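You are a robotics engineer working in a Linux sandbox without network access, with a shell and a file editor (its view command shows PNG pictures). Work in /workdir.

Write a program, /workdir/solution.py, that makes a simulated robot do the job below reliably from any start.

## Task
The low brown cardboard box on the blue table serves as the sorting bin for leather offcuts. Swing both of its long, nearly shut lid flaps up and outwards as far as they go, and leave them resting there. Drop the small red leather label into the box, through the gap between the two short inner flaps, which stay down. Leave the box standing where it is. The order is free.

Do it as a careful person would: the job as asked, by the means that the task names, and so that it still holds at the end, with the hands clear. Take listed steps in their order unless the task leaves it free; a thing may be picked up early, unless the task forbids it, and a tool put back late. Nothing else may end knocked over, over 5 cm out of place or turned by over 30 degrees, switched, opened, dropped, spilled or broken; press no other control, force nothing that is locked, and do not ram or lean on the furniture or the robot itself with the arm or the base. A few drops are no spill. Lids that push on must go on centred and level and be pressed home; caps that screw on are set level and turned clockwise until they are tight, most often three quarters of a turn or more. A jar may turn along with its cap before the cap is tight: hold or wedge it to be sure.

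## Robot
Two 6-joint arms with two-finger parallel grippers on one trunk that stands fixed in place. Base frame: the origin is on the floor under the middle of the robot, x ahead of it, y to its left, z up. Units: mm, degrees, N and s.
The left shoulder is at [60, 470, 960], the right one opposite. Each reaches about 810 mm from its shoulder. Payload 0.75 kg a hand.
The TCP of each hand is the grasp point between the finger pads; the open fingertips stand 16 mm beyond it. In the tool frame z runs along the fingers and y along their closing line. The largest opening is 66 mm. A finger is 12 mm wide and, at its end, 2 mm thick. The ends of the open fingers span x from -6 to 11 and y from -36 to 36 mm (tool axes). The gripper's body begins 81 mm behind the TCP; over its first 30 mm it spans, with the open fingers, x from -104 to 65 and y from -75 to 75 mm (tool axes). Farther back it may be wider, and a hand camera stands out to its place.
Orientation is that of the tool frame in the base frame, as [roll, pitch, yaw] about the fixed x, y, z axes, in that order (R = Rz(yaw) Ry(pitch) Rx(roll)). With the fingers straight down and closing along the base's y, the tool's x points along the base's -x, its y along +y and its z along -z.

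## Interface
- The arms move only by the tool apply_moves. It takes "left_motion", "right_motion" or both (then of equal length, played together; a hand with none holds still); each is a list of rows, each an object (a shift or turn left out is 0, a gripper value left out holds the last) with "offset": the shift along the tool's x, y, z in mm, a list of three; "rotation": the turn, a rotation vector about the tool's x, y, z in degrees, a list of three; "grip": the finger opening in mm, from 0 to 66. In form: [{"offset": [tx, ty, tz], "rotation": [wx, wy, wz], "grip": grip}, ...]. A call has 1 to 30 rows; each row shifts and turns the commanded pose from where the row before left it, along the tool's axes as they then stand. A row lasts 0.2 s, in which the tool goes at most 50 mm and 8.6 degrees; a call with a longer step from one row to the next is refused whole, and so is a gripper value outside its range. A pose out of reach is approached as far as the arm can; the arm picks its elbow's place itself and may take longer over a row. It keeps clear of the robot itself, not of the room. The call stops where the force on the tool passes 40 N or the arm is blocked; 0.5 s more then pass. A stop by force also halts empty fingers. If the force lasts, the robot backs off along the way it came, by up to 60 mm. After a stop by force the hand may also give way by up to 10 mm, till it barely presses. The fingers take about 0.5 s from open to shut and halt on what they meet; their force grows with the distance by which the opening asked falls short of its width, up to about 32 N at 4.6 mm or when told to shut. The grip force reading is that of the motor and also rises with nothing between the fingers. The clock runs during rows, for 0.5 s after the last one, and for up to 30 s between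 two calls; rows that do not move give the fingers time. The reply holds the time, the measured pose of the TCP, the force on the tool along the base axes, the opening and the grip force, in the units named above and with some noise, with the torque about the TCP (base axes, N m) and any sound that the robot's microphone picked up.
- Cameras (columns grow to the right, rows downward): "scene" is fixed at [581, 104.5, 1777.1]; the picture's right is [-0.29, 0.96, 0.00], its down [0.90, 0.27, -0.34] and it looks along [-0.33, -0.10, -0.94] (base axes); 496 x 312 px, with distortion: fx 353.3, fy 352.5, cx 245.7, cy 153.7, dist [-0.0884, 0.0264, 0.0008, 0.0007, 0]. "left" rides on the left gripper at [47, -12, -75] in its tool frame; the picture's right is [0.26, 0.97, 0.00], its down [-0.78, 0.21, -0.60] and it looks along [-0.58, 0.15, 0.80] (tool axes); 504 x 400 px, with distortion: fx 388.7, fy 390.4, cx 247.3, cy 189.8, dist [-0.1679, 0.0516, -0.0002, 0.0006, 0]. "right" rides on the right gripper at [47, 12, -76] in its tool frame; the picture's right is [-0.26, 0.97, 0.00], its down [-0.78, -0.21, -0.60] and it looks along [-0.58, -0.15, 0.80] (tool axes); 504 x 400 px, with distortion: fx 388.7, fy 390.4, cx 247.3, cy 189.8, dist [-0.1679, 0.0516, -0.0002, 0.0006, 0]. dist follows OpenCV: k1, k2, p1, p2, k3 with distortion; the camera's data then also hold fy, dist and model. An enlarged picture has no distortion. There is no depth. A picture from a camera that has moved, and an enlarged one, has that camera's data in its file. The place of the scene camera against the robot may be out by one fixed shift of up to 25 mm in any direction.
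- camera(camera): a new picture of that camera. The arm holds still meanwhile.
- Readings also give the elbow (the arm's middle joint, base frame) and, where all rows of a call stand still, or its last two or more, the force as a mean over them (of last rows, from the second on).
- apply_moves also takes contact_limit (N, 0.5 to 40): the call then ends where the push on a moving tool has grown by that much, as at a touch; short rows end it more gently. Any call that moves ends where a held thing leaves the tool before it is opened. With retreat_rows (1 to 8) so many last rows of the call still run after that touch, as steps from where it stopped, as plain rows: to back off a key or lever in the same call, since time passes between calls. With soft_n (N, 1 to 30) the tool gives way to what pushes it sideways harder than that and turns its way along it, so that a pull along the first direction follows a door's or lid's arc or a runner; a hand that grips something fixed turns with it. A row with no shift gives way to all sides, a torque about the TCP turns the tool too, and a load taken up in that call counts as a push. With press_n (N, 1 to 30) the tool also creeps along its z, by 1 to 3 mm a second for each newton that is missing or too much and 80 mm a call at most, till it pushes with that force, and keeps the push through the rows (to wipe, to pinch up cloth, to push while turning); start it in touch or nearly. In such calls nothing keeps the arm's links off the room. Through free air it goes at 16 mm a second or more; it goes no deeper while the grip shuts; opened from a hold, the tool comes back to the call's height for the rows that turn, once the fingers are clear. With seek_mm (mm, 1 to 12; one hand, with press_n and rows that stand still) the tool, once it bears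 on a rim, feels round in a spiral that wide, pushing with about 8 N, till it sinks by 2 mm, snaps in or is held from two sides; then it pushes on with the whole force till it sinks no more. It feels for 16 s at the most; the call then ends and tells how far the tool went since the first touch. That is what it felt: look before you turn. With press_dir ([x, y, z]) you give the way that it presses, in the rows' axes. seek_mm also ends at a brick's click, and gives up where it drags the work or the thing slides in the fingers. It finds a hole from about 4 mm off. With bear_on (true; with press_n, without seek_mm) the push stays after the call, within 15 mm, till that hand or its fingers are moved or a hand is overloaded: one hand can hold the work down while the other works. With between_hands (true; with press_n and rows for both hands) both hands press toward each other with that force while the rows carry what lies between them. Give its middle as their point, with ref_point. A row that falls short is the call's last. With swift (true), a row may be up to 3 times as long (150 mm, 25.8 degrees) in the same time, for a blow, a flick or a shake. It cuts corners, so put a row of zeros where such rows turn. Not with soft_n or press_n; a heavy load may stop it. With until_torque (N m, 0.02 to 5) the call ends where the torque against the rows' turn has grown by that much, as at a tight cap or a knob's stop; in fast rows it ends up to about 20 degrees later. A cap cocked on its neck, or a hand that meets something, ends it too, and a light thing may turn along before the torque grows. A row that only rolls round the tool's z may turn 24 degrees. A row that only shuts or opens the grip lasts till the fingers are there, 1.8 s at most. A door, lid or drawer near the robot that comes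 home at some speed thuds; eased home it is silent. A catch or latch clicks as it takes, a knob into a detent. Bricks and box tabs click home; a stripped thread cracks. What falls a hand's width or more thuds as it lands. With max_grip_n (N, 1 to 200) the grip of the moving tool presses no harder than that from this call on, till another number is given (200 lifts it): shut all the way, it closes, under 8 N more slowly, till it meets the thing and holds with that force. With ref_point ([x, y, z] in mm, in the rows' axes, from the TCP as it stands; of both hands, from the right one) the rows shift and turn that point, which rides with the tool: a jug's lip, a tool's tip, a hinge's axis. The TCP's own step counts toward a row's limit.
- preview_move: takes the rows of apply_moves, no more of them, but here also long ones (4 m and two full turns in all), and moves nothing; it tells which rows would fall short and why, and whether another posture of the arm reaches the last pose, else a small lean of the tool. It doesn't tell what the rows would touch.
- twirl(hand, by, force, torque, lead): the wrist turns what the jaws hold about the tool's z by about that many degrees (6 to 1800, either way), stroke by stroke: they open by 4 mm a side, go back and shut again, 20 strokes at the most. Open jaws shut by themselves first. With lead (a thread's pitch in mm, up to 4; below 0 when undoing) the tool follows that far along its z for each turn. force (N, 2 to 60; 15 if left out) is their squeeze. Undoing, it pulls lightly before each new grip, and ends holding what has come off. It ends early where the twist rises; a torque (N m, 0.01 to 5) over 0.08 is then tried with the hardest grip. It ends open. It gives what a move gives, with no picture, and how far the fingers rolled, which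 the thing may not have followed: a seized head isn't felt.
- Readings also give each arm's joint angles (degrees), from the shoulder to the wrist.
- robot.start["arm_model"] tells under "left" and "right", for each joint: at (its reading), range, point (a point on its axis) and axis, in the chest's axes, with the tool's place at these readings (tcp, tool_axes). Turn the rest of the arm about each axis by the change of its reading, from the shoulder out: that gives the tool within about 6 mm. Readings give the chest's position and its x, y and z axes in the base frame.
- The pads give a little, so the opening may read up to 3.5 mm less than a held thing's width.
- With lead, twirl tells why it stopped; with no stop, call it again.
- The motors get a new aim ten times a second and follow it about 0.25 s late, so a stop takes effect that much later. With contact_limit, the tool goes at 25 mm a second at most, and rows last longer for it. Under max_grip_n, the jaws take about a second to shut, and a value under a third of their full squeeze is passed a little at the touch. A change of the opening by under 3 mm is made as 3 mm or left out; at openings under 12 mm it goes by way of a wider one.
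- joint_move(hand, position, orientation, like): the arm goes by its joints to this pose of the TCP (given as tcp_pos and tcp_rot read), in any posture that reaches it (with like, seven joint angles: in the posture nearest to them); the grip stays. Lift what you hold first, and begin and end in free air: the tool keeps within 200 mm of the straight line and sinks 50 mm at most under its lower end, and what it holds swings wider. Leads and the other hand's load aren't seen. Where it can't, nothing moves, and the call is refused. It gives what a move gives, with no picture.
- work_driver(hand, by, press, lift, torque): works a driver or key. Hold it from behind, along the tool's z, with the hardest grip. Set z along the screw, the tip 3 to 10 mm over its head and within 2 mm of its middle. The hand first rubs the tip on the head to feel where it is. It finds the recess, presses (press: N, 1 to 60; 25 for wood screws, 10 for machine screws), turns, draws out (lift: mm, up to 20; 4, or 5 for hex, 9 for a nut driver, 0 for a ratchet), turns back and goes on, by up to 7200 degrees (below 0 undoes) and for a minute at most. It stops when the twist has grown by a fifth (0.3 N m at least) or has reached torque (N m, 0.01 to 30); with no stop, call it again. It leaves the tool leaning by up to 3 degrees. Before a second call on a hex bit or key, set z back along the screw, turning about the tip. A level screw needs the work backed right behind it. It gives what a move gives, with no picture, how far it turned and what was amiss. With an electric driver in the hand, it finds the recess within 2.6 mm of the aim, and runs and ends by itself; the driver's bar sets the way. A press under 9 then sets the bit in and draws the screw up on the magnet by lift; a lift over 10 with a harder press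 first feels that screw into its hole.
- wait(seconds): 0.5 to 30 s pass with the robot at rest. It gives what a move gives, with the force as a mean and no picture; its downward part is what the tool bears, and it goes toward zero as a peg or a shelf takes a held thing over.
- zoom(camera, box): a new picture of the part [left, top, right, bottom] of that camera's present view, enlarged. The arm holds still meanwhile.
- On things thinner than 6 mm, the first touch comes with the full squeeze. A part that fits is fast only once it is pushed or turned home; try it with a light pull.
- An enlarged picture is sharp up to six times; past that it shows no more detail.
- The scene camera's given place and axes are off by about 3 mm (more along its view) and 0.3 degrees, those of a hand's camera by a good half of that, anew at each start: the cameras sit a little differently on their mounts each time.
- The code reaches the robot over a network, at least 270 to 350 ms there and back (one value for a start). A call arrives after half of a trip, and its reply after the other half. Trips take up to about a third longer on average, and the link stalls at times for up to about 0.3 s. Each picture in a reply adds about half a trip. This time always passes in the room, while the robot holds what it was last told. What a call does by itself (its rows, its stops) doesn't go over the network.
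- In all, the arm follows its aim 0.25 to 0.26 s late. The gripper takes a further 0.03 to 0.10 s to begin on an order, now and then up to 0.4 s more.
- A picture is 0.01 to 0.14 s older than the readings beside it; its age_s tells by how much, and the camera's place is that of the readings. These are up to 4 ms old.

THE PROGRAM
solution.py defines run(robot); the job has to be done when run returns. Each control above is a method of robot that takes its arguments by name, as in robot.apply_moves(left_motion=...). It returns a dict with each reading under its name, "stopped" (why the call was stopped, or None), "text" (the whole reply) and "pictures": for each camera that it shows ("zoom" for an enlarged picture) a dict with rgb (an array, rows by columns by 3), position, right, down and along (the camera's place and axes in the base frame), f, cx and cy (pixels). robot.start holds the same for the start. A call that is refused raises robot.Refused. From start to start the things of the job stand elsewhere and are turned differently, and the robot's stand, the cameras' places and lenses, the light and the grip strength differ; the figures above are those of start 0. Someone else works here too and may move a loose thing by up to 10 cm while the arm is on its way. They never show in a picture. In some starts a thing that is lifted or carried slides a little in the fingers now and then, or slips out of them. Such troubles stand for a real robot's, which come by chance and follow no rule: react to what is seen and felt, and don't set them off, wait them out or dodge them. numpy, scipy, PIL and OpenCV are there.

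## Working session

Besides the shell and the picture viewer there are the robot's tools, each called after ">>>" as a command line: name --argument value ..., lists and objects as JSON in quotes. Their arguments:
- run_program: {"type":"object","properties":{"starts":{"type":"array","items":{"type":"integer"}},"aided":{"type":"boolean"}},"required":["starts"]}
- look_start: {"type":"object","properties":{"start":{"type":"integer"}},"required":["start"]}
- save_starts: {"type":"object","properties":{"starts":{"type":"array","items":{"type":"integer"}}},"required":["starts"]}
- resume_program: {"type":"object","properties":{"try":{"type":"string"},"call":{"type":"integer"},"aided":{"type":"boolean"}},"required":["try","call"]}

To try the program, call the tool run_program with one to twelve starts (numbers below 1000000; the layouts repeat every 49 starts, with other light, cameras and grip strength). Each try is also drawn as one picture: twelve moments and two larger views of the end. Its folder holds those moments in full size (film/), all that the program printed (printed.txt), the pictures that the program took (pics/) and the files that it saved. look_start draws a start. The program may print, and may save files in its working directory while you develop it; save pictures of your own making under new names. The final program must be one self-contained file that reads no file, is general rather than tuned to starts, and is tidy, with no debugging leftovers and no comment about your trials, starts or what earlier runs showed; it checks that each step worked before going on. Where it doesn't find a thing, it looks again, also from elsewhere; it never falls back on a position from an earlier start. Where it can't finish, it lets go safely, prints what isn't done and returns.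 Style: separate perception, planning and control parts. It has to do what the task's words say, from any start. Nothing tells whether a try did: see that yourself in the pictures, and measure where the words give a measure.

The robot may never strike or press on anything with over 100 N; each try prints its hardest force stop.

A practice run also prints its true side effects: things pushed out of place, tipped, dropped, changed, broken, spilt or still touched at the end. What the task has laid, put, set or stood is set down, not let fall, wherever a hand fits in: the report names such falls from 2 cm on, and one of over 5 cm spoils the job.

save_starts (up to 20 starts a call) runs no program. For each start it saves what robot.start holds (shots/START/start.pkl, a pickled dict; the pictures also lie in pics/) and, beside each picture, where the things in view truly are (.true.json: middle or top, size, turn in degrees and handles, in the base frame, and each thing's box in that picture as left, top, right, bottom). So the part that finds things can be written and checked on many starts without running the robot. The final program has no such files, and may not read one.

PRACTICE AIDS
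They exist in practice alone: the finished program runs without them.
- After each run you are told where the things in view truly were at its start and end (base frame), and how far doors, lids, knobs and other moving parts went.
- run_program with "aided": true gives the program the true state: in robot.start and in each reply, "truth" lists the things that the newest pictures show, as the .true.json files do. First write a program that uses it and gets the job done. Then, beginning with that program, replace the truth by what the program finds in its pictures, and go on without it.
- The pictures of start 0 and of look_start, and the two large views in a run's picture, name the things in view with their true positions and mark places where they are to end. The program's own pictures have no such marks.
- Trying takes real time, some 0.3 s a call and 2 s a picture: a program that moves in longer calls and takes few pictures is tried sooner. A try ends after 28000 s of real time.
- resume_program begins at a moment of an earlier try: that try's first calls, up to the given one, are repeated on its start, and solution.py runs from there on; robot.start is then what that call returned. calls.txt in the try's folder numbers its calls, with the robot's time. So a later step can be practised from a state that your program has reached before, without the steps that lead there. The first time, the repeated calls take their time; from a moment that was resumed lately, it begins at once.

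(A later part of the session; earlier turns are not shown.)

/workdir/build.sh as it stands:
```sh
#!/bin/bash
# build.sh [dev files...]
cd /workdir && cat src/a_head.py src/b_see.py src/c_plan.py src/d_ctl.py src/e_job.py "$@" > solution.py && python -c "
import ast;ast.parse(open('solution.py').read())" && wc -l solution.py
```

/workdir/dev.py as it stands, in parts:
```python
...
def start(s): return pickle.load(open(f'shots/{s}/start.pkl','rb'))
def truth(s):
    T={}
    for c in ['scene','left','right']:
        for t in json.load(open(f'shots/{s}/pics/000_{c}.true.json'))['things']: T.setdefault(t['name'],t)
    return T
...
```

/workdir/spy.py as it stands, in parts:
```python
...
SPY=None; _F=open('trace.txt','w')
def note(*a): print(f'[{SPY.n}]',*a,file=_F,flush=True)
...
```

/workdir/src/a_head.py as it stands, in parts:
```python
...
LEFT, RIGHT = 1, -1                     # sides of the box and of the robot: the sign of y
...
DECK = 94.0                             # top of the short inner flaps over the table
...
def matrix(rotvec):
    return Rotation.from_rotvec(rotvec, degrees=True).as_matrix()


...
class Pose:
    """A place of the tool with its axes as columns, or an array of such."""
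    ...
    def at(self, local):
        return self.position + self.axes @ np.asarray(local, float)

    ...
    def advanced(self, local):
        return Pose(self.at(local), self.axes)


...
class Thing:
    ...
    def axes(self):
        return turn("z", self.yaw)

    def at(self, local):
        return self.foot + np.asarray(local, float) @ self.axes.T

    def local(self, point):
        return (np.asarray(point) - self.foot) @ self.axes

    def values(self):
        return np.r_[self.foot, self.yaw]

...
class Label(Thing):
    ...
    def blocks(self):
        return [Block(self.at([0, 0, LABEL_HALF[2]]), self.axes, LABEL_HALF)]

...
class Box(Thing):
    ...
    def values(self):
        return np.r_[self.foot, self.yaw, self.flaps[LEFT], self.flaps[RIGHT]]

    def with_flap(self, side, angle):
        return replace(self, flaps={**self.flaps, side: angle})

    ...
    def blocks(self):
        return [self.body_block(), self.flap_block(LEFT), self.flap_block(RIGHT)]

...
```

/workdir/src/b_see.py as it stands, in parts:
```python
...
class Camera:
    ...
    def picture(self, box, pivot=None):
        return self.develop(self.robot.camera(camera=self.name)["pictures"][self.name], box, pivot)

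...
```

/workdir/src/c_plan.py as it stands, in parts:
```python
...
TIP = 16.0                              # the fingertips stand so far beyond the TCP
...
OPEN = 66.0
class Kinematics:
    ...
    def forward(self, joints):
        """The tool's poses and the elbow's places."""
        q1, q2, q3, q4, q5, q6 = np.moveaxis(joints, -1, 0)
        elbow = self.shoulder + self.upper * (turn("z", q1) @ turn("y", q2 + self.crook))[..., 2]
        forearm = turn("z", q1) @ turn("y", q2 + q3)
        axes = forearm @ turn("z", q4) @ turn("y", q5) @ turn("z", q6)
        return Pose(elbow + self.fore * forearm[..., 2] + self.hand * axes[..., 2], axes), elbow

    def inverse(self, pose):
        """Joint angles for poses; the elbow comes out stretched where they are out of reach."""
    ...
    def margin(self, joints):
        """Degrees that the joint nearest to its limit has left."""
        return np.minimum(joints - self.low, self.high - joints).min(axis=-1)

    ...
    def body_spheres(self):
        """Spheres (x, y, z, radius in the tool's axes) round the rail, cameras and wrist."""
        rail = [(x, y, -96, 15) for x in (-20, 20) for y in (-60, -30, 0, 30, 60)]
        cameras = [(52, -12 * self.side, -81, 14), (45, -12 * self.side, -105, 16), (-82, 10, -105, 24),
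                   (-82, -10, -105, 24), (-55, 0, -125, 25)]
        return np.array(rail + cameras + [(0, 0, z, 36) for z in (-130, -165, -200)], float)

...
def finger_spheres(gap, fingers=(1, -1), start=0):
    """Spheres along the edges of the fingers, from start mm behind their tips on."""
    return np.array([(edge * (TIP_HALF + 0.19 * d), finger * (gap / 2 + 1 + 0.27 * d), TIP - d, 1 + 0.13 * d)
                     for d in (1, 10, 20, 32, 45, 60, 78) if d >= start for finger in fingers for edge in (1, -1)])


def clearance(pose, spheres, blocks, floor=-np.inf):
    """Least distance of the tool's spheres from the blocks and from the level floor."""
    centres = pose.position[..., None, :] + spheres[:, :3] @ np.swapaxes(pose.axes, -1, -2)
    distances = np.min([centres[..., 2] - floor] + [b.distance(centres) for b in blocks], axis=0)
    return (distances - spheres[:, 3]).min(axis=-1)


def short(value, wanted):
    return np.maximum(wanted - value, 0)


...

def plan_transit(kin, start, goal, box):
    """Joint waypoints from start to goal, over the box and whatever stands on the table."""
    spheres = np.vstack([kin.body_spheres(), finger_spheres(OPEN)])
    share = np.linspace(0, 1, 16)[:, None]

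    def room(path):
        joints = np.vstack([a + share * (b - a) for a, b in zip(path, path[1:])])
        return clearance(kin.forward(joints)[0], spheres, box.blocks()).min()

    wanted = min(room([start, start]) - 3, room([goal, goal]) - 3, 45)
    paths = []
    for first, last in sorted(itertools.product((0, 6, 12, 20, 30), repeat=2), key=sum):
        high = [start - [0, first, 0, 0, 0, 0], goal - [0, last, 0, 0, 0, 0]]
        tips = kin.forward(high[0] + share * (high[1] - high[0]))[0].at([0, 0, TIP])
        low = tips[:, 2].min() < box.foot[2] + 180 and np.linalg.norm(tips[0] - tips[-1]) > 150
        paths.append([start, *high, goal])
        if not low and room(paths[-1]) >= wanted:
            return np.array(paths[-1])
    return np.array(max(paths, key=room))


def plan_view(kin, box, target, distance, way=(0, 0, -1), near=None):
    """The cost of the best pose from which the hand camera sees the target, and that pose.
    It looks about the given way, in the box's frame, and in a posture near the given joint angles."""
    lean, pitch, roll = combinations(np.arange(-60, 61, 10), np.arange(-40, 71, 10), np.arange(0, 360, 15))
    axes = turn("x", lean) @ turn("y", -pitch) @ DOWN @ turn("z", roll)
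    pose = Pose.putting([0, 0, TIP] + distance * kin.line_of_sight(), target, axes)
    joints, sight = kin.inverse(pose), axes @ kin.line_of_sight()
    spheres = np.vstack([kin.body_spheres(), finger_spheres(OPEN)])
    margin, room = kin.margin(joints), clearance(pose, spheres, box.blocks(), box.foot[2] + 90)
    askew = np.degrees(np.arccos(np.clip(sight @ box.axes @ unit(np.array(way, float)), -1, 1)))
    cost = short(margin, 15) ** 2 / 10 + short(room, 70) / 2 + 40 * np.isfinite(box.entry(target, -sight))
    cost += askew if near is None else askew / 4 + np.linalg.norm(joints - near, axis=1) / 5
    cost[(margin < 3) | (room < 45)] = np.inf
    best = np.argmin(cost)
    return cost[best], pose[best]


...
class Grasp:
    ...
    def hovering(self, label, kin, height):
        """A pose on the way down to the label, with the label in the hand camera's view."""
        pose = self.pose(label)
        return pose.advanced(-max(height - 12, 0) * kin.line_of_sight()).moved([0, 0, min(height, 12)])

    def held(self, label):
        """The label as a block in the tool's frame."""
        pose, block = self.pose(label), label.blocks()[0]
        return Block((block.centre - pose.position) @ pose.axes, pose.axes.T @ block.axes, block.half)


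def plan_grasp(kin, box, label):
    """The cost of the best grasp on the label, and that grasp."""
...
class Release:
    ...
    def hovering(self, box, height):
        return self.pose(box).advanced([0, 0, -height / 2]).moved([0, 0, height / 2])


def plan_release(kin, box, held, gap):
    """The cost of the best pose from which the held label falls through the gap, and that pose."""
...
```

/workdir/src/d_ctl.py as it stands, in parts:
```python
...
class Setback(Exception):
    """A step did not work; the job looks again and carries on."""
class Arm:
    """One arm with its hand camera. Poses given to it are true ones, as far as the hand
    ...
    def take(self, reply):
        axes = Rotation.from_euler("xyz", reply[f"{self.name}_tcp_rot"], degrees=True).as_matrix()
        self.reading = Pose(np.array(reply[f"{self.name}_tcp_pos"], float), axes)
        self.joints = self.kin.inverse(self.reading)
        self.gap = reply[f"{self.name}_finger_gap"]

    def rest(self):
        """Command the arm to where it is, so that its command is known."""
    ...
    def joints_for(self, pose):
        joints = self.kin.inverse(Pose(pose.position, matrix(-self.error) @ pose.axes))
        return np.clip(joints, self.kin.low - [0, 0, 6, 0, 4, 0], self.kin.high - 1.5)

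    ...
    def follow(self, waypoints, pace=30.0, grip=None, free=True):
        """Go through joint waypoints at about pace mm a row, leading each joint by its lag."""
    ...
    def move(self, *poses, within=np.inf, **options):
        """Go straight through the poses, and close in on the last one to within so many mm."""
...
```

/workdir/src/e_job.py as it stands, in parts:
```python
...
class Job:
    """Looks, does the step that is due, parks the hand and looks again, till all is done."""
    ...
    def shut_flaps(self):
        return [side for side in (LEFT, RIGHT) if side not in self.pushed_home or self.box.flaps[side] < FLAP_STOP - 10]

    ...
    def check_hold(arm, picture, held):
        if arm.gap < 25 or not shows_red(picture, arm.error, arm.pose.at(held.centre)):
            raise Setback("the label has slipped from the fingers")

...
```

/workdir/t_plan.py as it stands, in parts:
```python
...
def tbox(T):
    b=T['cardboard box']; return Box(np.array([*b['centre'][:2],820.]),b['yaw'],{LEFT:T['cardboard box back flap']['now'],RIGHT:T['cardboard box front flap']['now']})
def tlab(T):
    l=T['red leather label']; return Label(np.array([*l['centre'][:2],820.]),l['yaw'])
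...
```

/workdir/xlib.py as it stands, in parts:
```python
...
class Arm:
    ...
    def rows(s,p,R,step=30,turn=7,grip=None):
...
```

```bash
cd /workdir && cat src/d_ctl.py src/e_job.py
```

```text
# ============================================================================
# Control
# ============================================================================

class Setback(Exception):
    """A step did not work; the job looks again and carries on."""


class Arm:
    """One arm with its hand camera. Poses given to it are true ones, as far as the hand
    camera's last fit has shown the error of the readings."""

    # Each joint's angle less its command, as the angle grows and as it falls, with the hand at
    # the shoulder; the second joint sags more for each mm that it holds the hand out.
    LAG = np.array([[-0.17, -0.76, -0.03, -0.18, -0.28, -0.18], [0.17, 0.41, 0.93, 0.18, 0.28, 0.18]])
    LAG_PER_MM = np.array([[0, 0.0017, 0, 0, 0, 0], [0, 0.0036, 0, 0, 0, 0]])

    def __init__(self, robot, side):
        self.robot, self.side, self.name = robot, side, NAME[side]
        self.kin = Kinematics(side, robot.start["arm_model"][self.name], robot.start["chest position"])
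        self.camera = Camera(robot, self.name)
        self.setbacks = 0
        self.error = NO_ERROR               # turns the tool's axes as read into the true ones
        self.learned_lag = np.zeros((2, 6))
        self.take(robot.start)
        self.rest()

    def take(self, reply):
        axes = Rotation.from_euler("xyz", reply[f"{self.name}_tcp_rot"], degrees=True).as_matrix()
        self.reading = Pose(np.array(reply[f"{self.name}_tcp_pos"], float), axes)
        self.joints = self.kin.inverse(self.reading)
        self.gap = reply[f"{self.name}_finger_gap"]

    def rest(self):
        """Command the arm to where it is, so that its command is known."""
        self.command, self.aim = self.reading, self.joints
        self.slack = np.full(6, 0.5)        # of each joint: 0 after its angle grew, 1 after it fell
        angles = Rotation.from_matrix(self.reading.axes).as_euler("xyz", degrees=True)
        with suppress(self.robot.Refused):
            self.take(self.robot.joint_move(hand=self.name, position=self.reading.position.tolist(),
                                            orientation=angles.tolist()))

    def true_pose(self, joints):
        pose = self.kin.forward(joints)[0]
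        return Pose(pose.position, matrix(self.error) @ pose.axes)

    @property
    def pose(self):
        return self.true_pose(self.joints)

    def joints_for(self, pose):
        joints = self.kin.inverse(Pose(pose.position, matrix(-self.error) @ pose.axes))
        return np.clip(joints, self.kin.low - [0, 0, 6, 0, 4, 0], self.kin.high - 1.5)

    def picture(self, box):
        return self.camera.picture(box, self.reading.position)

    def send(self, rows, **options):
        for first in range(0, len(rows), 30):
            try:
                reply = self.robot.apply_moves(**{f"{self.name}_motion": rows[first:first + 30]}, **options)
            except self.robot.Refused as refusal:
                reply = {"stopped": refusal}
            else:
                self.take(reply)
            if reply["stopped"] or "out of reach" in reply["text"]:
                self.rest()
                raise Setback(f"the {self.name} arm stopped early: {reply['stopped'] or 'out of reach'}")

    def rows_to(self, pose):
        """Rows that take the command to this pose."""
        shift, spin = pose.position - self.command.position, rotvec(self.command.axes.T @ pose.axes)
        count = int(max(np.linalg.norm(shift) / 45, np.linalg.norm(spin) / 8)) + 1
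        rows = [{"offset": (shift @ self.command.axes @ matrix(spin * k / count) / count).tolist(),
                 "rotation": (spin / count).tolist()} for k in range(count)]
        self.command = pose
        return rows

    def lags(self):
        radius = np.linalg.norm((self.kin.forward(self.aim)[0].position - self.kin.shoulder)[:2])
        return self.LAG + self.LAG_PER_MM * radius + self.learned_lag

    def learn_lags(self, before):
        """After a move through free air, correct the lags of the joints that moved or fell short."""
        surprise = self.joints - self.kin.inverse(self.command) - self.lags()
        way = np.array([[1], [-1]])
        shown = (self.slack == [[0], [1]]) & ((way * (self.joints - before) > 0.1) | (way * surprise < 0))
        self.learned_lag = np.clip(self.learned_lag + 0.6 * shown * surprise, -0.6, 0.6)

    def follow(self, waypoints, pace=30.0, grip=None, free=True):
        """Go through joint waypoints at about pace mm a row, leading each joint by its lag."""
        before, rows = self.joints, []
        for goal in waypoints:
            ends = self.kin.forward(np.array([self.aim, goal]))[0]
            length = max(np.linalg.norm(np.diff(ends.position, axis=0)), 5 * np.abs(goal - self.aim).max())
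            for step in np.linspace(self.aim, goal, int(length / pace) + 2)[1:]:
                self.slack, self.aim = np.clip(self.slack - 9 * (step - self.aim), 0, 1), step
                growing, falling = self.lags()
                command = step - growing - self.slack * (falling - growing)
                rows += self.rows_to(self.kin.forward(np.minimum(command, self.kin.high - 0.5))[0])
        if grip is not None:
            rows[0]["grip"] = float(grip)
        self.send(rows)
        if free:
            self.learn_lags(before)

    def miss(self, pose):
        """How far the fingertips are from where this pose has them."""
        return np.linalg.norm(self.pose.at([0, 0, TIP]) - pose.at([0, 0, TIP]))

    def move(self, *poses, within=np.inf, **options):
        """Go straight through the poses, and close in on the last one to within so many mm."""
        waypoints, last = [], self.true_pose(self.aim)
        for pose in poses:
            shift, spin = pose.position - last.position, rotvec(pose.axes @ last.axes.T)
            for share in np.linspace(0, 1, int(np.linalg.norm(shift) / 30) + 2)[1:]:
                waypoints.append(self.joints_for(Pose(last.position + share * shift, matrix(share * spin) @ last.axes)))
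            last = pose
        self.follow(waypoints, **options)
        for _ in range(4):
            if self.miss(last) > within:
                self.aim = np.where(np.abs(self.joints - self.aim) > 0.12, self.joints, self.aim)
                self.follow(waypoints[-1:], pace=10)
        if self.miss(last) > within + 4:
            raise Setback(f"the {self.name} hand did not get to its place")

    def travel(self, pose, box, **options):
        """Go to a pose by a way that clears the box."""
        self.follow(plan_transit(self.kin, self.aim, self.joints_for(pose), box)[1:], **options)

    def park(self, box):
        self.travel(self.kin.parking(), box)

    def back_off(self):
        """Draw the fingers out along their own direction."""
        self.move(self.pose.advanced([0, 0, -55]).moved([0, 0, 15]), pace=15, free=False)

    def touch_down(self, height):
        """Sink in short steps, from about this height over a surface, till the fingertips
        stand on it; then take the weight off them."""
        surface, stalls = self.reading.position[2] - height, 0
        for _ in range(int(height / 3) + 5):
            before = self.reading.position[2]
            self.move(self.true_pose(self.aim).moved([0, 0, -3.0]), free=False)
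            stalls = stalls + 1 if before - self.reading.position[2] < 0.7 else 0
            if stalls >= (1 if before < surface + 7 else 2):
                self.aim, self.slack = self.joints, 0.25 + self.slack / 2
                self.follow([self.aim], free=False)
                return
        raise Setback("the fingertips met nothing to stand on")

    def grip(self, opening, **options):
        """Open or shut the fingers, and wait till they are at rest."""
        for _ in range(4):
            before = self.gap
            self.send([{"grip": float(opening)}] + [{"offset": [0.0, 0.0, 0.0]}] * 2, **options)
            if abs(self.gap - before) < 0.6 or abs(self.gap - opening) < 1.5:
                return


# ============================================================================
# The job
# ============================================================================

GRIP_FORCE = 20.0
MOST_STEPS = 14


class Job:
    """Looks, does the step that is due, parks the hand and looks again, till all is done."""

    def __init__(self, robot):
        self.robot, self.scene = robot, Camera(robot, "scene")
        self.arms = [Arm(robot, side) for side in (LEFT, RIGHT)]
        self.box = None
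        self.pushed_home = set()            # flaps that have been pushed against their stops
        self.label = None                   # where it was last seen outside the box
        self.label_inside = False           # it has been seen lying in the box
        self.searched = False               # for the label, in vain, since anything last changed

    # ---- looking ----

    def survey(self):
        """With both hands parked, see how the box and its flaps stand and where the label is."""
        overview = self.scene.picture(self.box)
        if self.box is None:
            self.box = discover_box(overview) or discover_box(self.scene.first_picture(None))
            if self.box is None:
                raise Setback("the box is not to be seen")
            for arm in self.arms:
                arm.camera.first_picture(self.box)
        box = follow_box(overview, self.box).thing
        fit = measure_flaps(self.scene.close_up(box), box)
        if not fit.holds(80):
            raise Setback("the box is not plain to see")
        self.box = fit.thing
        if not self.label_inside:
            self.label = find_label(overview, NO_ERROR, self.box) or self.label

    def confirm_box(self):
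        """Before a hand goes near the box, make sure that it has not been moved."""
        fit = follow_box(self.scene.picture(self.box), self.box)
        if fit.holds(50) and np.linalg.norm(fit.thing.foot - self.box.foot) > 15:
            self.box = fit.thing
            raise Setback("the box has been moved")

    def sight_box(self, arm, picture, doubt):
        """Locate the box, known to within about doubt mm, in a picture of the hand camera."""
        sigma = [doubt] * 3 + [0.4, 1, 1] + [min(doubt / 4, 3)] * 3
        fit = OutlineFit(picture, self.box, arm.error, sigma).solve(4 * doubt)
        change = fit.thing.foot - self.box.foot
        if not fit.holds(30) or np.linalg.norm(self.scene.shift + change) > 50:
            raise Setback("the hand camera does not find the box where it was")
        self.box, arm.error = fit.thing, fit.error
        self.scene.shift = self.scene.shift + change
        self.label = self.label and self.label.moved(change)

    def glance(self, arm, doubt):
        """A picture from a place that may show too little of the box to locate it better."""
        picture = arm.picture(self.box)
        with suppress(Setback):
            self.sight_box(arm, picture, doubt)
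        return picture

    def sight_label(self, arm, picture, doubt):
        """Locate the label, known to within about doubt mm, in a picture of the hand camera."""
        sigma = [doubt] * 3 + [doubt / 2] + [min(doubt / 3, 3)] * 3
        fit = OutlineFit(picture, self.label, arm.error, sigma).solve(12)
        if not fit.holds(45):
            self.label = None
            raise Setback("the label is not where it was")
        self.label, arm.error = fit.thing, fit.error

    def look_for_label(self, arm):
        """Whether the hand camera sees the label from where it is, in the box or outside."""
        picture = self.glance(arm, 10)
        self.label = find_label(picture, arm.error, self.box)
        self.label_inside = self.label is None and shows_label_inside(picture, arm.error, self.box)
        return self.label_inside or self.label is not None

    def search_label(self):
        """Look into the gap from several sides, then all round the box."""
        uncovered = 60 * sum(side for side in (LEFT, RIGHT) if self.box.flaps[side] > 0)
        views = [([0, uncovered, DECK + 5], 120, (slope, 0, -1)) for slope in (0, 0.6, -0.6, 1.2, -1.2)]
        views += [([x, y, 5], 260, (0, slope, -1)) for x, y, slope in (
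            (0, -280, 0), (0, -165, 0.8), (-220, -150, 0), (220, -150, 0), (0, 200, -0.8),
            (-220, 100, 0), (220, 100, 0), (0, -420, 0))]
        self.searched = True
        for spot, distance, way in views:
            with suppress(Setback):
                arm, view = self.choose(lambda kin: plan_view(kin, self.box, self.box.at(spot), distance, way), "look")
                with self.working(arm):
                    arm.travel(view, self.box, grip=OPEN)
                    if self.look_for_label(arm):
                        return

    # ---- deciding ----

    def choose(self, planner, purpose, arms=None):
        """The arm with the cheapest plan, and that plan. An arm that has had setbacks counts as dearer."""
        plans = [(*planner(arm.kin), arm) for arm in arms or self.arms]
        cost, plan, arm = min(plans, key=lambda each: each[0] + 6 * each[2].setbacks)
        if not np.isfinite(cost):
            raise Setback(f"there is no safe way to {purpose}")
        return arm, plan

    def shut_flaps(self):
        return [side for side in (LEFT, RIGHT) if side not in self.pushed_home or self.box.flaps[side] < FLAP_STOP - 10]

    def next_step(self):
        """The step that is due, if any. An open flap overhangs the table,
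        so the label may have to go in before the flap on its side is opened."""
        sides = self.shut_flaps()
        if self.label is None:
            if not self.label_inside and not self.searched:
                return self.search_label
            return partial(self.open_flap, sides[0]) if sides else None
        sides.sort(key=lambda side: side * self.box.local(self.label.foot)[1])
        if len(sides) == 2 or (sides and self.delivery_cost(self.box.with_flap(sides[0], FLAP_STOP))
                               <= self.delivery_cost(self.box)):
            return partial(self.open_flap, sides[0])
        return self.deliver_label

    def delivery_cost(self, box):
        return min(plan_delivery(arm.kin, box, self.label)[0] for arm in self.arms)

    # ---- the flaps ----

    def open_flap(self, side):
        purpose = f"swing the {NAME[side]} flap"
        arm, swing = self.choose(lambda kin: plan_swing(kin, self.box, side), purpose)
        near = arm.kin.inverse(swing.approaching(self.box, 45))
        target = self.box.at([swing.place / 2, 0, DECK + 70])
        distance = (170, 230, 120)[arm.setbacks % 3]
        _, view = self.choose(lambda kin: plan_view(kin, self.box, target, distance, near=near), "see the box", [arm])
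        with self.working(arm):
            arm.travel(view, self.box, grip=OPEN)
            self.confirm_box()
            self.sight_box(arm, arm.picture(self.box), 15)
            _, swing = self.choose(lambda kin: plan_swing(kin, self.box, side), purpose, [arm])
            arm.travel(swing.approaching(self.box, 45), self.box)
            self.sight_box(arm, arm.picture(self.box), 6)
            arm.move(swing.approaching(self.box, 15), within=3)
            self.sight_box(arm, arm.picture(self.box), 4)
            arm.move(swing.approaching(self.box, 10), *swing.entering(self.box), pace=12)
            self.push_home(arm, swing)
            arm.move(swing.leaving(self.box), pace=15)

    def push_home(self, arm, swing):
        """Swing the flap nearly open, then on in small steps till the box itself begins to give."""
        box, side, nearly = self.box, swing.side, FLAP_STOP - 16
        angles = np.r_[box.flaps[side]:nearly:8, max(nearly, box.flaps[side] - 6)]
        self.box, self.searched = box.with_flap(side, FLAP_STOP), False
        arm.move(*[swing.pushing(box, angle) for angle in angles], pace=15, free=False)
        seen = box.with_flap(side, angles[-1])
        before = edge_offsets(self.scene.close_up(box), seen, side)
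        for angle in np.arange(angles[-1] + 4, FLAP_STOP + 9, 2):
            arm.move(swing.pushing(box, angle), pace=10, free=False)
            moved = drift(before, edge_offsets(self.scene.close_up(box), seen, side))
            if moved > (0.5 if angle > FLAP_STOP - 8 else 2.5):
                break
        self.pushed_home.add(side)

    # ---- the label ----

    def deliver_label(self):
        arm, _ = self.choose(lambda kin: plan_delivery(kin, self.box, self.label), "carry the label to the gap")
        self.searched = False
        with self.working(arm):
            grasp = self.approach_label(arm)
            self.pinch_label(arm, grasp)
            origin, self.label = self.label, None
            try:
                self.drop_label(arm, grasp, origin)
            except Setback:
                self.put_label_back(arm, grasp, origin)
                raise
            self.look_for_label(arm)

    def approach_label(self, arm):
        """Bring the hand over the label, following it if it has been moved, and return the grasp."""
        for _ in range(4):
            _, grasp = self.choose(lambda kin: plan_delivery(kin, self.box, self.label), "pick up the label", [arm])
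            arm.travel(grasp.hovering(self.label, arm.kin, 120), self.box, grip=OPEN)
            self.confirm_box()
            picture, expected = arm.picture(self.box), self.label
            self.label = find_label(picture, arm.error, self.box, expected.foot[2])
            if self.label is None:
                raise Setback("the label is not where it was")
            self.label.yaw = expected.yaw + (self.label.yaw - expected.yaw + 90) % 180 - 90
            if np.linalg.norm(self.label.foot - expected.foot) < 25 and abs(self.label.yaw - expected.yaw) < 12:
                self.sight_label(arm, picture, 15)
                return grasp
        raise Setback("the label does not stay in one place")

    def pinch_label(self, arm, grasp):
        arm.move(grasp.hovering(self.label, arm.kin, 45), grip=grasp.opening)
        self.sight_label(arm, arm.picture(self.box), 6)
        arm.move(grasp.hovering(self.label, arm.kin, 16), pace=15)
        self.sight_label(arm, arm.picture(self.box), 4)
        arm.move(grasp.hovering(self.label, arm.kin, 12), within=2.5, pace=10)
        arm.touch_down(arm.pose.position[2] - grasp.pose(self.label).position[2])
        arm.grip(0, max_grip_n=GRIP_FORCE)
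        if abs(arm.gap - grasp.width) > 6:
            arm.grip(grasp.opening)
            raise Setback("the fingers did not close on the label's edges")

    def drop_label(self, arm, grasp, origin):
        held = grasp.held(origin)
        _, release = self.choose(lambda kin: plan_release(kin, self.box, held, grasp.width), "reach the gap", [arm])
        arm.move(*[grasp.hovering(origin, arm.kin, height) for height in (12, 60)], pace=12)
        self.check_hold(arm, arm.picture(self.box), held)
        arm.travel(release.hovering(self.box, 70), self.box, pace=22)
        self.confirm_box()
        self.glance(arm, 8)
        arm.move(release.pose(self.box), within=5, pace=15)
        self.check_hold(arm, self.glance(arm, 4), held)
        if arm.miss(release.pose(self.box)) > 6:
            arm.move(release.pose(self.box), within=5, pace=10)
        arm.grip(min(grasp.width + 12, OPEN))
        arm.move(release.hovering(self.box, 70), pace=20)

    @staticmethod
    def check_hold(arm, picture, held):
        if arm.gap < 25 or not shows_red(picture, arm.error, arm.pose.at(held.centre)):
            raise Setback("the label has slipped from the fingers")

    def put_label_back(self, arm, grasp, origin):
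        """Set the label down where it was taken up, if the fingers still hold it."""
        if abs(arm.gap - grasp.width) < 6:
            arm.back_off()
            arm.travel(grasp.hovering(origin, arm.kin, 60), self.box, pace=22)
            arm.move(*[grasp.hovering(origin, arm.kin, height) for height in (16, 12)], pace=12)
            arm.touch_down(12)
            arm.grip(grasp.opening)
            self.label = origin

    # ---- the whole ----

    @contextmanager
    def working(self, arm):
        """However a step ends, its hand is drawn clear and parked."""
        try:
            yield
        except Setback:
            arm.setbacks += 1
            with suppress(Setback):
                arm.back_off()
            raise
        finally:
            arm.park(self.box)

    def run(self):
        for arm in self.arms:
            arm.move(arm.kin.parking())
        for remaining in range(MOST_STEPS, -1, -1):
            try:
                self.survey()
                step = self.next_step()
                if step is None or not remaining:
                    break
                step()
            except Setback as setback:
                print(f"Setback: {setback}.")

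    def undone(self):
        sides = (LEFT, RIGHT) if self.box is None else self.shut_flaps()
        return ([f"the {NAME[side]} flap is not fully open" for side in sides]
                + ["the label has not been seen in the box"] * (not self.label_inside))


def run(robot):
    job = Job(robot)
    job.run()
    undone = job.undone()
    print("Not done: " + "; ".join(undone) + "." if undone else "Both flaps are open and the label is in the box.")
```

```bash
cd /workdir && cat spy.py rep.py t_fit.py t_plan.py dev.py pics.py; ls runs; ls runs/014*
```

```text
# ---- development wrapper (not part of the final program) ----
import pickle as _pickle
np.set_printoptions(precision=1, suppress=True, linewidth=250)
class _Spy:
    def __init__(s, robot):
        s._r=robot; s.log=[robot.start]; s.start=robot.start; s.Refused=robot.Refused; s.truth={}; s.n=0; s.up(robot.start)
    def up(s,r):
        for t in r.get('truth',None) or []: s.truth[t['name']]=t
    def __getattr__(s,name):
        f=getattr(s._r,name)
        def call(**kw):
            r=f(**kw); s.n+=1; r=dict(r); r['call']=(name,kw); s.log.append(r); s.up(r)
            if 'sound' in r.get('text','').lower() and 'time' in r: note('   sound:',[l for l in r['text'].split('\n') if 'sound' in l.lower()])
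            return r
        return call
    def state(s):
        T=s.truth
        if 'cardboard box' not in T or 'cardboard box front flap' not in T or 'cardboard box back flap' not in T: return ''
        b=T['cardboard box']; l=T.get('red leather label',{})
        return f"|| box {np.array(b['centre'])} {b['yaw']} t{b.get('tilt')} L {T['cardboard box back flap']['now']} R {T['cardboard box front flap']['now']} lab {np.array(l.get('centre',0))} {l.get('yaw')} t{l.get('tilt')}"
SPY=None; _F=open('trace.txt','w')
def note(*a): print(f'[{SPY.n}]',*a,file=_F,flush=True)
def _wrap(owner,name,after=None,before=None):
    f=owner[name] if isinstance(owner,dict) else getattr(owner,name)
    def g(*a,**k):
        if before: before(*a,**k)
        try: r=f(*a,**k)
        except Setback as e: note('  !!',name,e,SPY.state()); raise
        if after: after(r,*a,**k)
        return r
    if isinstance(owner,dict): owner[name]=g
    else: setattr(owner,name,g)
_wrap(OutlineFit,'solve',lambda f,o,*a: note('     fit',f.thing.values(),'d',(f.thing.values()-o.prior[:-3])[:4],'err',f.error,'%d %.2f'%(f.count,f.support)))
_wrap(Job,'survey',lambda r,j: note('SURVEY',j.box.values(),j.label and j.label.values(),'shift',j.scene.shift,SPY.state()))
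_wrap(Job,'choose',lambda r,j,p,purpose,*a: note(' plan',purpose,r[0].name,r[1].spot if isinstance(r[1],Release) else '' if isinstance(r[1],Pose) else np.array(list(vars(r[1]).values()))))
_wrap(globals(),'drift',lambda r,*a: note('   drift %.2f'%r,np.isfinite(a[0]-a[1]).sum(),SPY.state()))
_wrap(globals(),'find_label',lambda r,*a: note('   label',r and r.values()))
def _mv(r,arm,*p,**k):
    if np.linalg.norm(np.diff([q.position for q in p],axis=0))>0 or k.get('free',True): note('    move',k,'miss',arm.pose.position-p[-1].position,'F',SPY.log[-1].get(arm.name+'_ft_force'))
_wrap(Arm,'move',_mv)
_wrap(Arm,'touch_down',lambda r,arm,h: note('   touch from %.1f'%h,[(q[arm.name+'_tcp_pos'][2],q[arm.name+'_ft_force'][2]) for q in SPY.log[-8:] if 'time' in q]))
_wrap(Arm,'grip',lambda r,arm,*a,**k: note('   grip',a,arm.gap,SPY.state()))
for _n in ('open_flap','deliver_label','search_label','look_for_label','put_label_back'):
    _wrap(Job,_n,lambda r,j,*a,n=_n: note(' done',n,r,SPY.state()))
_run=run
def run(robot):
    global SPY
    SPY=_Spy(robot)
    try: _run(SPY)
    finally: _pickle.dump(SPY.log,open('log.pkl','wb'))
# short report from the traces of a run prefix
import sys,glob,re
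for d in sorted(sum([glob.glob('runs/%s*'%a) for a in sys.argv[1:]],[])):
    try: T=open(d+'/trace.txt').read().split('\n')
    except Exception: continue
    print('==',d)
    last=''
    for i,l in enumerate(T):
        l=re.sub(r' +',' ',l).replace('[ ','[').replace('. ',' ').replace('.]',']')
        if 'plan swing' in l or 'plan pick' in l or 'plan reach' in l:
            k=l.split('plan ')[1]
            if k!=last: print('  ',k.replace('swing the ','').replace(' the label',''))
            last=k
        elif '!!' in l and not any(n in l for n in ('deliver_label','open_flap')): print('  ',l[:230])
        elif '!!' in l and '!!' not in T[i-1]: print('  ',l[:230])
        elif 'drift' in l and not any('drift' in x for x in T[i+1:i+2]): print('     ',l.split(' lab')[0])
        elif 'grip (0' in l: print('     ',l.split('||')[0])
        elif 'done look_for' in l: print('     ',l.split('||')[0],l.split(' lab ')[-1] if '||' in l else '')
        elif 'sound' in l: print('     ',l[:120])
# t_fit.py RUNDIR call[,call...] : redo the hand fit from the truth and draw it
import sys,glob
from dev import *
exec(open('src/a_head.py').read()+open('src/b_see.py').read()+open('src/c_plan.py').read())
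np.set_printoptions(precision=1,suppress=True,linewidth=200)
def tbox(T):
    b=T['cardboard box']; return Box(np.array([*b['centre'][:2],820.]),b['yaw'],{LEFT:T['cardboard box back flap']['now'],RIGHT:T['cardboard box front flap']['now']})
def load(d):
    L=pickle.load(open(glob.glob('runs/%s*'%d)[0]+'/log.pkl','rb')); T={}; last={}; out=[]
    for r in L:
        for t in r.get('truth') or []: T[t['name']]=t
        if 'time' in r and 'left_tcp_pos' in r: last=r
        out.append((r,dict(T),last))
    return out
def getpic(entry):
    r,T,last=entry; (n,p),=r['pictures'].items()
    return Picture(p,np.array(last[n+'_tcp_pos']) if n in('left','right') else None)
def show(pic,thing,error,k=1):
    im=cv2.resize(pic.rgb[...,::-1].astype(np.uint8),None,fx=k,fy=k,interpolation=cv2.INTER_CUBIC)
    o=OutlineFit(pic,thing,error,np.ones(len(thing.values())+3)); idx,n,off,f,ov=o.match(o.prior,1); px=pic.project(o.points(o.prior)[idx],error)
    for p,a,b,c in zip(px,off,f,ov):
        if abs(p).max()<5000: cv2.circle(im,tuple(((p+.5)*k-.5).round().astype(int)),2,(0,255,0) if b and abs(a)<2 else (0,0,255) if c else (255,255,0),-1)
    return im
def evid(pic,kind): return cv2.cvtColor(((pic.evidence(kind)[0]+1)*127).astype(np.uint8),cv2.COLOR_GRAY2BGR)
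if __name__=='__main__':
    L=load(sys.argv[1]); ims=[]
    for i in map(int,sys.argv[2].split(',')):
        pic=getpic(L[i]); tb=tbox(L[i][1])
        f=OutlineFit(pic,tb,NO_ERROR,[6,6,6,.4,1,1,3,3,3]).solve(60); print(i,f.thing.values()-tb.values(),f.error,f.count,'%.2f'%f.support)
        ims+=[show(pic,f.thing,f.error),evid(pic,Box)]
    grid(ims,min(len(ims),2 if len(ims)<6 else 3),'tmp/a.png')
import time
from dev import *
exec(open('src/a_head.py').read()+open('src/b_see.py').read()+open('src/c_plan.py').read())
np.set_printoptions(precision=0,suppress=True,linewidth=200)
def tbox(T):
    b=T['cardboard box']; return Box(np.array([*b['centre'][:2],820.]),b['yaw'],{LEFT:T['cardboard box back flap']['now'],RIGHT:T['cardboard box front flap']['now']})
def tlab(T):
    l=T['red leather label']; return Label(np.array([*l['centre'][:2],820.]),l['yaw'])
st=start(1); K={s:Kinematics(s,st['arm_model'][NAME[s]],st['chest position']) for s in (LEFT,RIGHT)}
if __name__=='__main__':
  for n in (0,5,8,9,14,21,27,35,44,45,48,37,20,23,24,6):
    T=truth(n); b=tbox(T); l=tlab(T); t=time.time()
    out=f'{n:2d} {b.foot[:2]}'
    for s,bb in ((LEFT,b),(RIGHT,b.with_flap(LEFT,60)),(RIGHT,b)):
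        out+=' | '+NAME[s][0].upper(); P=[(*plan_swing(K[a],bb,s),a) for a in (LEFT,RIGHT)]
        out+=' %3.0f %3.0f '%(P[0][0],P[1][0]); c,sw,a=min(P,key=lambda p:p[0])
        if bb is not b or s==LEFT: out+=str(np.array(list(vars(sw).values())[1:]))+' v%.0f'%plan_view(K[a],bb,bb.at([sw.place,0,165]),170,near=K[a].inverse(sw.approaching(bb,45)))[0]+' s%.0f'%min(clearance(p,finger_spheres(OPEN,(-s,)),[bb.flap_block(-s)]) for p in sw.entering(bb))
    print(out,'%.1f'%(time.time()-t))
  #['pictures']['scene']['position'] for s in range(60)]).T)
import pickle,json,numpy as np,cv2
from scipy.spatial.transform import Rotation as Rot
def start(s): return pickle.load(open(f'shots/{s}/start.pkl','rb'))
def truth(s):
    T={}
    for c in ['scene','left','right']:
        for t in json.load(open(f'shots/{s}/pics/000_{c}.true.json'))['things']: T.setdefault(t['name'],t)
    return T
def loadpic(path):
    p=json.load(open(path+'.json'))
    for k in ['position','right','down','along','dist']:
        if k in p: p[k]=np.array(p[k],float)
    p['rgb']=cv2.imread(path+'.png')[...,::-1].copy(); return p
def proj(p,X):
    X=np.atleast_2d(X)-p['position']; z=X@p['along']; x=X@p['right']/z; y=X@p['down']/z
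    if 'dist' in p:
        k1,k2,p1,p2,k3=p['dist']; r2=x*x+y*y; g=1+k1*r2+k2*r2*r2
        x,y=x*g+2*p1*x*y+p2*(r2+2*x*x),y*g+p1*(r2+2*y*y)+2*p2*x*y
    return np.c_[p['cx']+p['f']*x,p['cy']+p.get('fy',p['f'])*y]
def Rz(a): return Rot.from_euler('z',a,degrees=True).as_matrix()
def boxedges(T):
    b=T['cardboard box']; R=Rz(b['yaw']); c=np.array([*b['centre'][:2],820.]); E=[]
    def loop(P): 
        for i in range(len(P)): E.append((c+R@np.array(P[i]),c+R@np.array(P[(i+1)%len(P)])))
    for z in (0,92): loop([(154,124,z),(-154,124,z),(-154,-124,z),(154,-124,z)])
    for s,n in ((-1,'front'),(1,'back')):
        a=np.radians(T[f'cardboard box {n} flap']['now']); y=s*(122+121*np.sin(a)); z=97+121*np.cos(a)
        loop([(152,s*122,97),(-152,s*122,97),(-152,y,z),(152,y,z)])
    for s in (-1,1): E.append((c+R@[s*30,-120,93],c+R@[s*30,120,93]))
    return E
def draw(p,E,k=2):
    im=cv2.resize(p['rgb'][...,::-1],None,fx=k,fy=k,interpolation=cv2.INTER_CUBIC)
    for a,b in E:
        P=proj(p,np.linspace(a,b,30)); cv2.polylines(im,[((P+.5)*k-.5).round().astype(np.int32)],False,(0,255,0),1)
    return im
def grid(ims,n,path):
    h=max(i.shape[0] for i in ims); w=max(i.shape[1] for i in ims)
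    ims=[cv2.copyMakeBorder(i,0,h-i.shape[0],0,w-i.shape[1],cv2.BORDER_CONSTANT) for i in ims]
    while len(ims)%n: ims.append(ims[0]*0)
    cv2.imwrite(path,np.vstack([np.hstack(ims[i:i+n]) for i in range(0,len(ims),n)]))
from dev import *
import glob,sys
d=glob.glob('runs/%s*'%sys.argv[1])[0]
fs=sorted(glob.glob(d+'/pics/*.png'))[3:]
if len(sys.argv)>2: fs=eval('fs[%s]'%sys.argv[2]) if ',' not in sys.argv[2] else [fs[i] for i in eval(sys.argv[2])]
k=float(sys.argv[3]) if len(sys.argv)>3 else .75
ims=[]
for f in fs:
    im=cv2.resize(cv2.imread(f),None,fx=k,fy=k,interpolation=cv2.INTER_AREA if k<1 else cv2.INTER_CUBIC); cv2.putText(im,f.split('/')[-1][:-4],(5,18),0,.55,(0,255,255),1); ims.append(im)
grid(ims,min(len(ims),int(3.1/k)),'tmp/a.png')
004_start1
005_start10
006_start1
007_start1
008_start4
009_start13
009_start37
010_start15
010_start35
010_start37
011_start0
011_start35
012_start0
013_start49
013_start57
013_start94
013_start97
014_start35
014_start49
014_start94
014_start97
runs/014_start35:
calls.txt
film
film.png
log.pkl
pics
printed.txt
solution.py
trace.txt

runs/014_start49:
calls.txt
film
film.png
log.pkl
pics
printed.txt
solution.py
trace.txt

runs/014_start94:
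calls.txt
film
film.png
log.pkl
pics
printed.txt
solution.py
trace.txt

runs/014_start97:
calls.txt
film
film.png
log.pkl
pics
printed.txt
solution.py
trace.txt
```

```bash
cd /workdir && cp -r src old/src2 && python - <<'EOF'
import re
p='src/c_plan.py'; s=open(p).read()
a=s.index('def plan_transit'); b=s.index('def plan_view')
s=s[:a]+'''def plan_transit(kin, start, goal, box):
    """Joint waypoints of a short way from start to goal that clears the box and keeps high over
    the table; None if there is none. At either end the hand may first draw back, then rise."""
    def exits(joints):
        drawn = [kin.inverse(kin.forward(joints)[0].advanced([0, 0, -back])) for back in (50, 110)]
        return [[joints, each, each - [0, lift, 0, 0, 0, 0]] for lift in (0, 5, 11, 18, 28)
                for each in [joints] + [d for d in drawn if kin.margin(d) > 0]]

    def eased(values, wanted, slope):
        """The wanted value along the paths; less near their ends, where it may be out of the question."""
        ends = [values[:, [k]] - 3 + slope * np.linalg.norm(tips - tips[:, [k]], axis=2) for k in (0, -1)]
        return np.minimum(np.minimum(*ends), wanted)

    paths = np.array([first + last[::-1] for first in exits(start) for last in exits(goal)])
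    poses = kin.forward(np.concatenate([np.linspace(paths[:, k], paths[:, k + 1], count, axis=1)
                                        for k, count in enumerate((5, 6, 30, 6, 5))], axis=1))[0]
    tips = poses.at([0, 0, TIP])
    room = clearance(poses, np.vstack([kin.body_spheres(), finger_spheres(OPEN)]), box.blocks(), box.foot[2])
    height = tips[..., 2] - box.foot[2]
    cost = (np.linalg.norm(np.diff(tips, axis=1), axis=2).sum(axis=1)
            + 20 * short(room, eased(room, 45, 0.3)).max(axis=1) + 5 * short(height, eased(height, 180, 0.6)).max(axis=1))
    cost[np.any(room < eased(room, 15, 0.1), axis=1)] = np.inf
    return paths[np.argmin(cost)] if np.isfinite(cost.min()) else None


'''+s[b:]
open(p,'w').write(s)
p='src/d_ctl.py'; s=open(p).read()
s=s.replace('''        self.follow(plan_transit(self.kin, self.aim, self.joints_for(pose), box)[1:], **options)
''','''        path = plan_transit(self.kin, self.aim, self.joints_for(pose), box)
        if path is None:
            raise Setback(f"the {self.name} hand has no way past the box")
        self.follow(path[1:], **options)
''')
s=s.replace('''        for goal in waypoints:
            ends =''','''        for goal in waypoints:
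            if rows and np.array_equal(goal, self.aim):
                continue
            ends =''')
open(p,'w').write(s)
EOF
cat > t_transit.py <<'EOF'
from t_plan import *
import sys
def stats(kin,path,b):
    if path is None: return 'NONE'
    J=np.vstack([np.linspace(p,q,30) for p,q in zip(path,path[1:])]); P=kin.forward(J)[0]; t=P.at([0,0,TIP])
    room=clearance(P,np.vstack([kin.body_spheres(),finger_spheres(OPEN)]),b.blocks())
    return 'len%4.0f top%4.0f room%3.0f xmin%4.0f'%(np.linalg.norm(np.diff(t,axis=0),axis=1).sum(),t[:,2].max()-820,room.min(),b.local(t)[:,0].min())
for n in range(49):
    T=truth(n); b0=tbox(T); l=tlab(T); kin=K[RIGHT]; out='%2d w%3.0f'%(n,-b0.local(l.foot)[1]-124)
    for b in (b0.with_flap(LEFT,60),b0.with_flap(LEFT,60).with_flap(RIGHT,60)):
        c,g=plan_grasp(kin,b,l)
        if not np.isfinite(c): out+=' | no grasp'+' '*45; continue
        c2,r=plan_release(kin,b,g.held(l),g.width)
        if not np.isfinite(c2): out+=' | no release'+' '*43; continue
        t=time.time(); path=plan_transit(kin,kin.inverse(g.hovering(l,kin,120)),kin.inverse(r.hovering(b,70)),b); t=time.time()-t
        out+=' | %3.0f %3.0f y%3.0f z%2.0f '%(c,c2,r.spot[1],r.spot[2]-DECK)+stats(kin,path,b)+' %.2f'%t
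    print(out)
EOF
python t_transit.py
```

```text
 0 w 73 |  22  43 y 80 z46 len 425 top 243 room 21 xmin -30 0.15 | no grasp                                             
 1 w186 |   0  24 y 60 z34 len 445 top 231 room 47 xmin -62 0.15 |  27   5 y  0 z10 len 487 top 225 room 40 xmin -23 0.15
 2 w 76 |  10  30 y 60 z34 len 381 top 246 room 29 xmin -25 0.14 | no grasp                                             
 3 w 58 |  32  11 y 60 z16 len 531 top 255 room 45 xmin -60 0.12 | no grasp                                             
 4 w 50 |  37  13 y 60 z16 len 419 top 273 room 35 xmin -26 0.12 | no grasp                                             
 5 w144 |   0  43 y 80 z24 len 461 top 233 room 23 xmin -54 0.14 |  32  12 y  0 z24 len 464 top 255 room 26 xmin -44 0.15
 6 w142 |   0  24 y 60 z34 len 398 top 231 room 49 xmin -29 0.15 |  32   7 y  0 z10 len 403 top 214 room 31 xmin   0 0.15
 7 w217 |   0  62 y 40 z60 len 535 top 244 room 57 xmin -44 0.15 |   5  13 y-20 z16 len 428 top 262 room 46 xmin -49 0.15
 8 w223 | no release                                            |   2  26 y-60 z34 len 536 top 269 room 55 xmin -69 0.15
 9 w 53 |  32  31 y 60 z34 len 436 top 309 room 33 xmin -37 0.15 | no grasp                                             
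10 w162 |   0  21 y 60 z34 len 510 top 247 room 52 xmin -42 0.13 |  20   7 y  0 z10 len 399 top 220 room 27 xmin  -7 0.15
11 w224 |   0  24 y 60 z34 len 459 top 231 room 47 xmin -43 0.13 |   0   8 y  0 z10 len 445 top 218 room 29 xmin -43 0.15
12 w 90 |  14  45 y 40 z60 len 305 top 251 room 39 xmin -29 0.09 | no grasp                                             
13 w133 |   0  12 y 60 z10 len 450 top 217 room 50 xmin -46 0.10 |  35   7 y  0 z10 len 419 top 223 room 25 xmin -23 0.15
14 w 49 |  35  40 y 80 z46 len 459 top 319 room 24 xmin -40 0.14 | no grasp                                             
15 w157 |   0  10 y 60 z10 len 482 top 217 room 46 xmin -12 0.15 |  26   7 y  0 z10 len 438 top 244 room 25 xmin -11 0.05
16 w114 |   0  29 y 60 z46 len 372 top 238 room 48 xmin -42 0.14 |  46  12 y 20 z16 len 438 top 256 room 27 xmin -61 0.15
17 w 92 |   9  14 y 60 z16 len 370 top 222 room 45 xmin -87 0.14 | no grasp                                             
18 w 63 |  15  10 y 60 z10 len 309 top 219 room 34 xmin   0 0.09 | no grasp                                             
19 w 67 |  15  31 y 60 z34 len 389 top 247 room 39 xmin -26 0.14 | no grasp                                             
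20 w 92 |   0  11 y 60 z10 len 345 top 218 room 34 xmin -29 0.09 | no grasp                                             
21 w176 |   0  64 y 40 z60 len 437 top 244 room 54 xmin -42 0.15 |  28  11 y-40 z16 len 418 top 257 room 37 xmin -20 0.15
22 w176 |   0  32 y 60 z46 len 424 top 259 room 49 xmin -21 0.15 |  15  10 y-20 z10 len 379 top 219 room 31 xmin -11 0.14
23 w147 |   0  20 y 60 z34 len 432 top 231 room 48 xmin -52 0.14 |  42   7 y  0 z10 len 506 top 254 room 39 xmin -22 0.14
24 w235 |   0  25 y 60 z34 len 567 top 231 room 52 xmin -69 0.14 |   0  10 y  0 z16 len 535 top 267 room 63 xmin -69 0.15
25 w 99 |   0  16 y 60 z24 len 413 top 238 room 45 xmin -64 0.14 | no grasp                                             
26 w 52 |  26  16 y 60 z24 len 514 top 230 room 44 xmin -27 0.15 | no grasp                                             
27 w172 |   0  76 y 80 z60 len 479 top 264 room 23 xmin -75 0.10 |  24  15 y 20 z24 len 459 top 239 room 23 xmin -93 0.05
28 w182 |   0  15 y 60 z24 len 456 top 235 room 49 xmin -20 0.14 |  15   7 y  0 z10 len 410 top 220 room 25 xmin  -4 0.10
29 w127 |   0  12 y 40 z16 len 460 top 223 room 45 xmin -29 0.09 |  46   7 y  0 z10 len 441 top 248 room 29 xmin   0 0.06
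30 w 69 |  27  11 y 60 z16 len 436 top 286 room 43 xmin -30 0.14 | no grasp                                             
31 w193 |   0  13 y 60 z16 len 416 top 222 room 45 xmin -21 0.14 |  10   7 y  0 z10 len 412 top 221 room 39 xmin -26 0.15
32 w 69 |  15  21 y 60 z24 len 415 top 270 room 30 xmin -59 0.15 | no grasp                                             
33 w221 |   0  13 y 60 z16 len 482 top 222 room 49 xmin -68 0.14 |   0   7 y  0 z10 len 447 top 220 room 33 xmin -71 0.15
34 w215 |   0  25 y 60 z34 len 469 top 234 room 56 xmin -28 0.15 |   0   8 y  0 z10 len 452 top 218 room 40 xmin -28 0.15
35 w 46 |  49  32 y 80 z34 len 460 top 269 room 37 xmin -70 0.13 | no grasp                                             
36 w116 |   0  33 y 60 z46 len 445 top 238 room 52 xmin -65 0.15 |  57  12 y  0 z16 len 384 top 211 room 17 xmin -48 0.15
37 w 44 |  37  11 y 60 z16 len 511 top 274 room 50 xmin -29 0.14 | no grasp                                             
38 w130 |   0  32 y 60 z46 len 448 top 238 room 52 xmin -49 0.15 |  75   8 y-20 z10 len 541 top 257 room  8 xmin -55 0.09
39 w 54 |  33  12 y 60 z16 len 431 top 285 room 38 xmin -29 0.14 | no grasp                                             
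40 w131 |   0  10 y 60 z10 len 379 top 217 room 47 xmin -53 0.14 |  47   5 y  0 z10 len 468 top 235 room 31 xmin -21 0.09
41 w108 |   0  24 y 60 z34 len 398 top 231 room 51 xmin -72 0.14 |  99   7 y  0 z10 len 546 top 283 room 13 xmin -27 0.14
42 w223 |   0  16 y 60 z24 len 467 top 238 room 46 xmin -16 0.15 |   3   8 y  0 z10 len 419 top 218 room 33 xmin  -4 0.14
43 w125 |   0  43 y 40 z60 len 385 top 244 room 52 xmin -42 0.10 |  48  10 y-60 z10 len 442 top 251 room 27 xmin -65 0.15
44 w190 |   0  31 y 60 z46 len 553 top 238 room 52 xmin -42 0.15 |  13  12 y  0 z16 len 424 top 224 room 13 xmin -15 0.13
45 w132 |   0  44 y 40 z60 len 413 top 244 room 54 xmin -42 0.14 |  35  12 y  0 z24 len 459 top 263 room 38 xmin -18 0.16
46 w 85 |  16  17 y 60 z24 len 429 top 231 room 44 xmin-109 0.14 | no grasp                                             
47 w130 |   0  15 y 60 z24 len 449 top 224 room 45 xmin-101 0.15 |  48   7 y  0 z10 len 497 top 255 room 31 xmin -44 0.14
48 w 58 |  20  62 y 40 z60 len 293 top 243 room 36 xmin -43 0.13 | no grasp                                             
```

```bash
cd /workdir && python - <<'EOF'
p='src/e_job.py'; s=open(p).read()
s=s.replace('''for height in (12, 60)], pace=12)
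        self.check_hold(arm, arm.picture(self.box), held)
''','''for height in (12, 60)], pace=12)
        self.check_hold(arm, arm.picture(self.box), held)
        arm.move(grasp.hovering(origin, arm.kin, 120), pace=20)
''')
open(p,'w').write(s)
EOF
cat > inject.py <<'EOF'

# ---- development: let the label fall on purpose during the carry ----
INJECT=dict(times=1, ys=(-120,-25), stop=True, both=False)
_rng=None; _count=[0]; _job=[None]
_send=Arm.send
def _send2(arm,rows,**o):
    global _rng
    if _rng is None: _rng=np.random.default_rng(int(abs(SPY.start['left_tcp_pos'][0]*1000+SPY.start['right_tcp_pos'][1]*10)))
    job=_job[0]
    if _count[0]<INJECT['times'] and getattr(arm,'carrying',False) and len(rows)>6:
        y=_rng.uniform(*INJECT['ys']); pose=arm.reading
        for i,r in enumerate(rows):
            pose=Pose(pose.at(r['offset']),pose.axes@matrix(r['rotation']))
            if job.box.local(pose.at([0,0,TIP]))[1]>y: break
        else: return _send(arm,rows,**o)
        _count[0]+=1; rows=rows[:i+1]; rows[-1]=dict(rows[-1],grip=float(min(arm.gap+8,66))); _send(arm,rows,**o)
        note('  INJECT at',job.box.local(arm.pose.at([0,0,TIP]))); arm.carrying=False
        SPY.wait(seconds=1.0); SPY.apply_moves(**{arm.name+'_motion':[{'grip':0.0}]}); arm.take(SPY.log[-1]); arm.rest()
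        raise Setback('injected slip')
    return _send(arm,rows,**o)
Arm.send=_send2
_travel=Arm.travel
def _travel2(arm,pose,box,**o):
    arm.carrying=25<arm.gap<60 and 'grip' not in o and o.get('pace')==22
    try: return _travel(arm,pose,box,**o)
    finally: arm.carrying=False
Arm.travel=_travel2
_next=Job.next_step
def _next2(j):
    _job[0]=j
    if 'red leather label' in SPY.truth: note('  TRUE label in box frame',j.box.local(SPY.truth['red leather label']['centre'])+j.scene.shift*0,SPY.truth['red leather label'].get('tilt'))
    if INJECT['stop'] and _count[0]>=INJECT['times']: return None
    if INJECT['both'] and j.shut_flaps() and not _count[0]: return partial(j.open_flap,j.shut_flaps()[0])
    if not INJECT['both'] and j.shut_flaps()==[RIGHT] and j.label is not None and not _count[0]: return j.deliver_label
    return _next(j)
Job.next_step=_next2
EOF
./build.sh spy.py inject.py
```

```text
1404 solution.py
```

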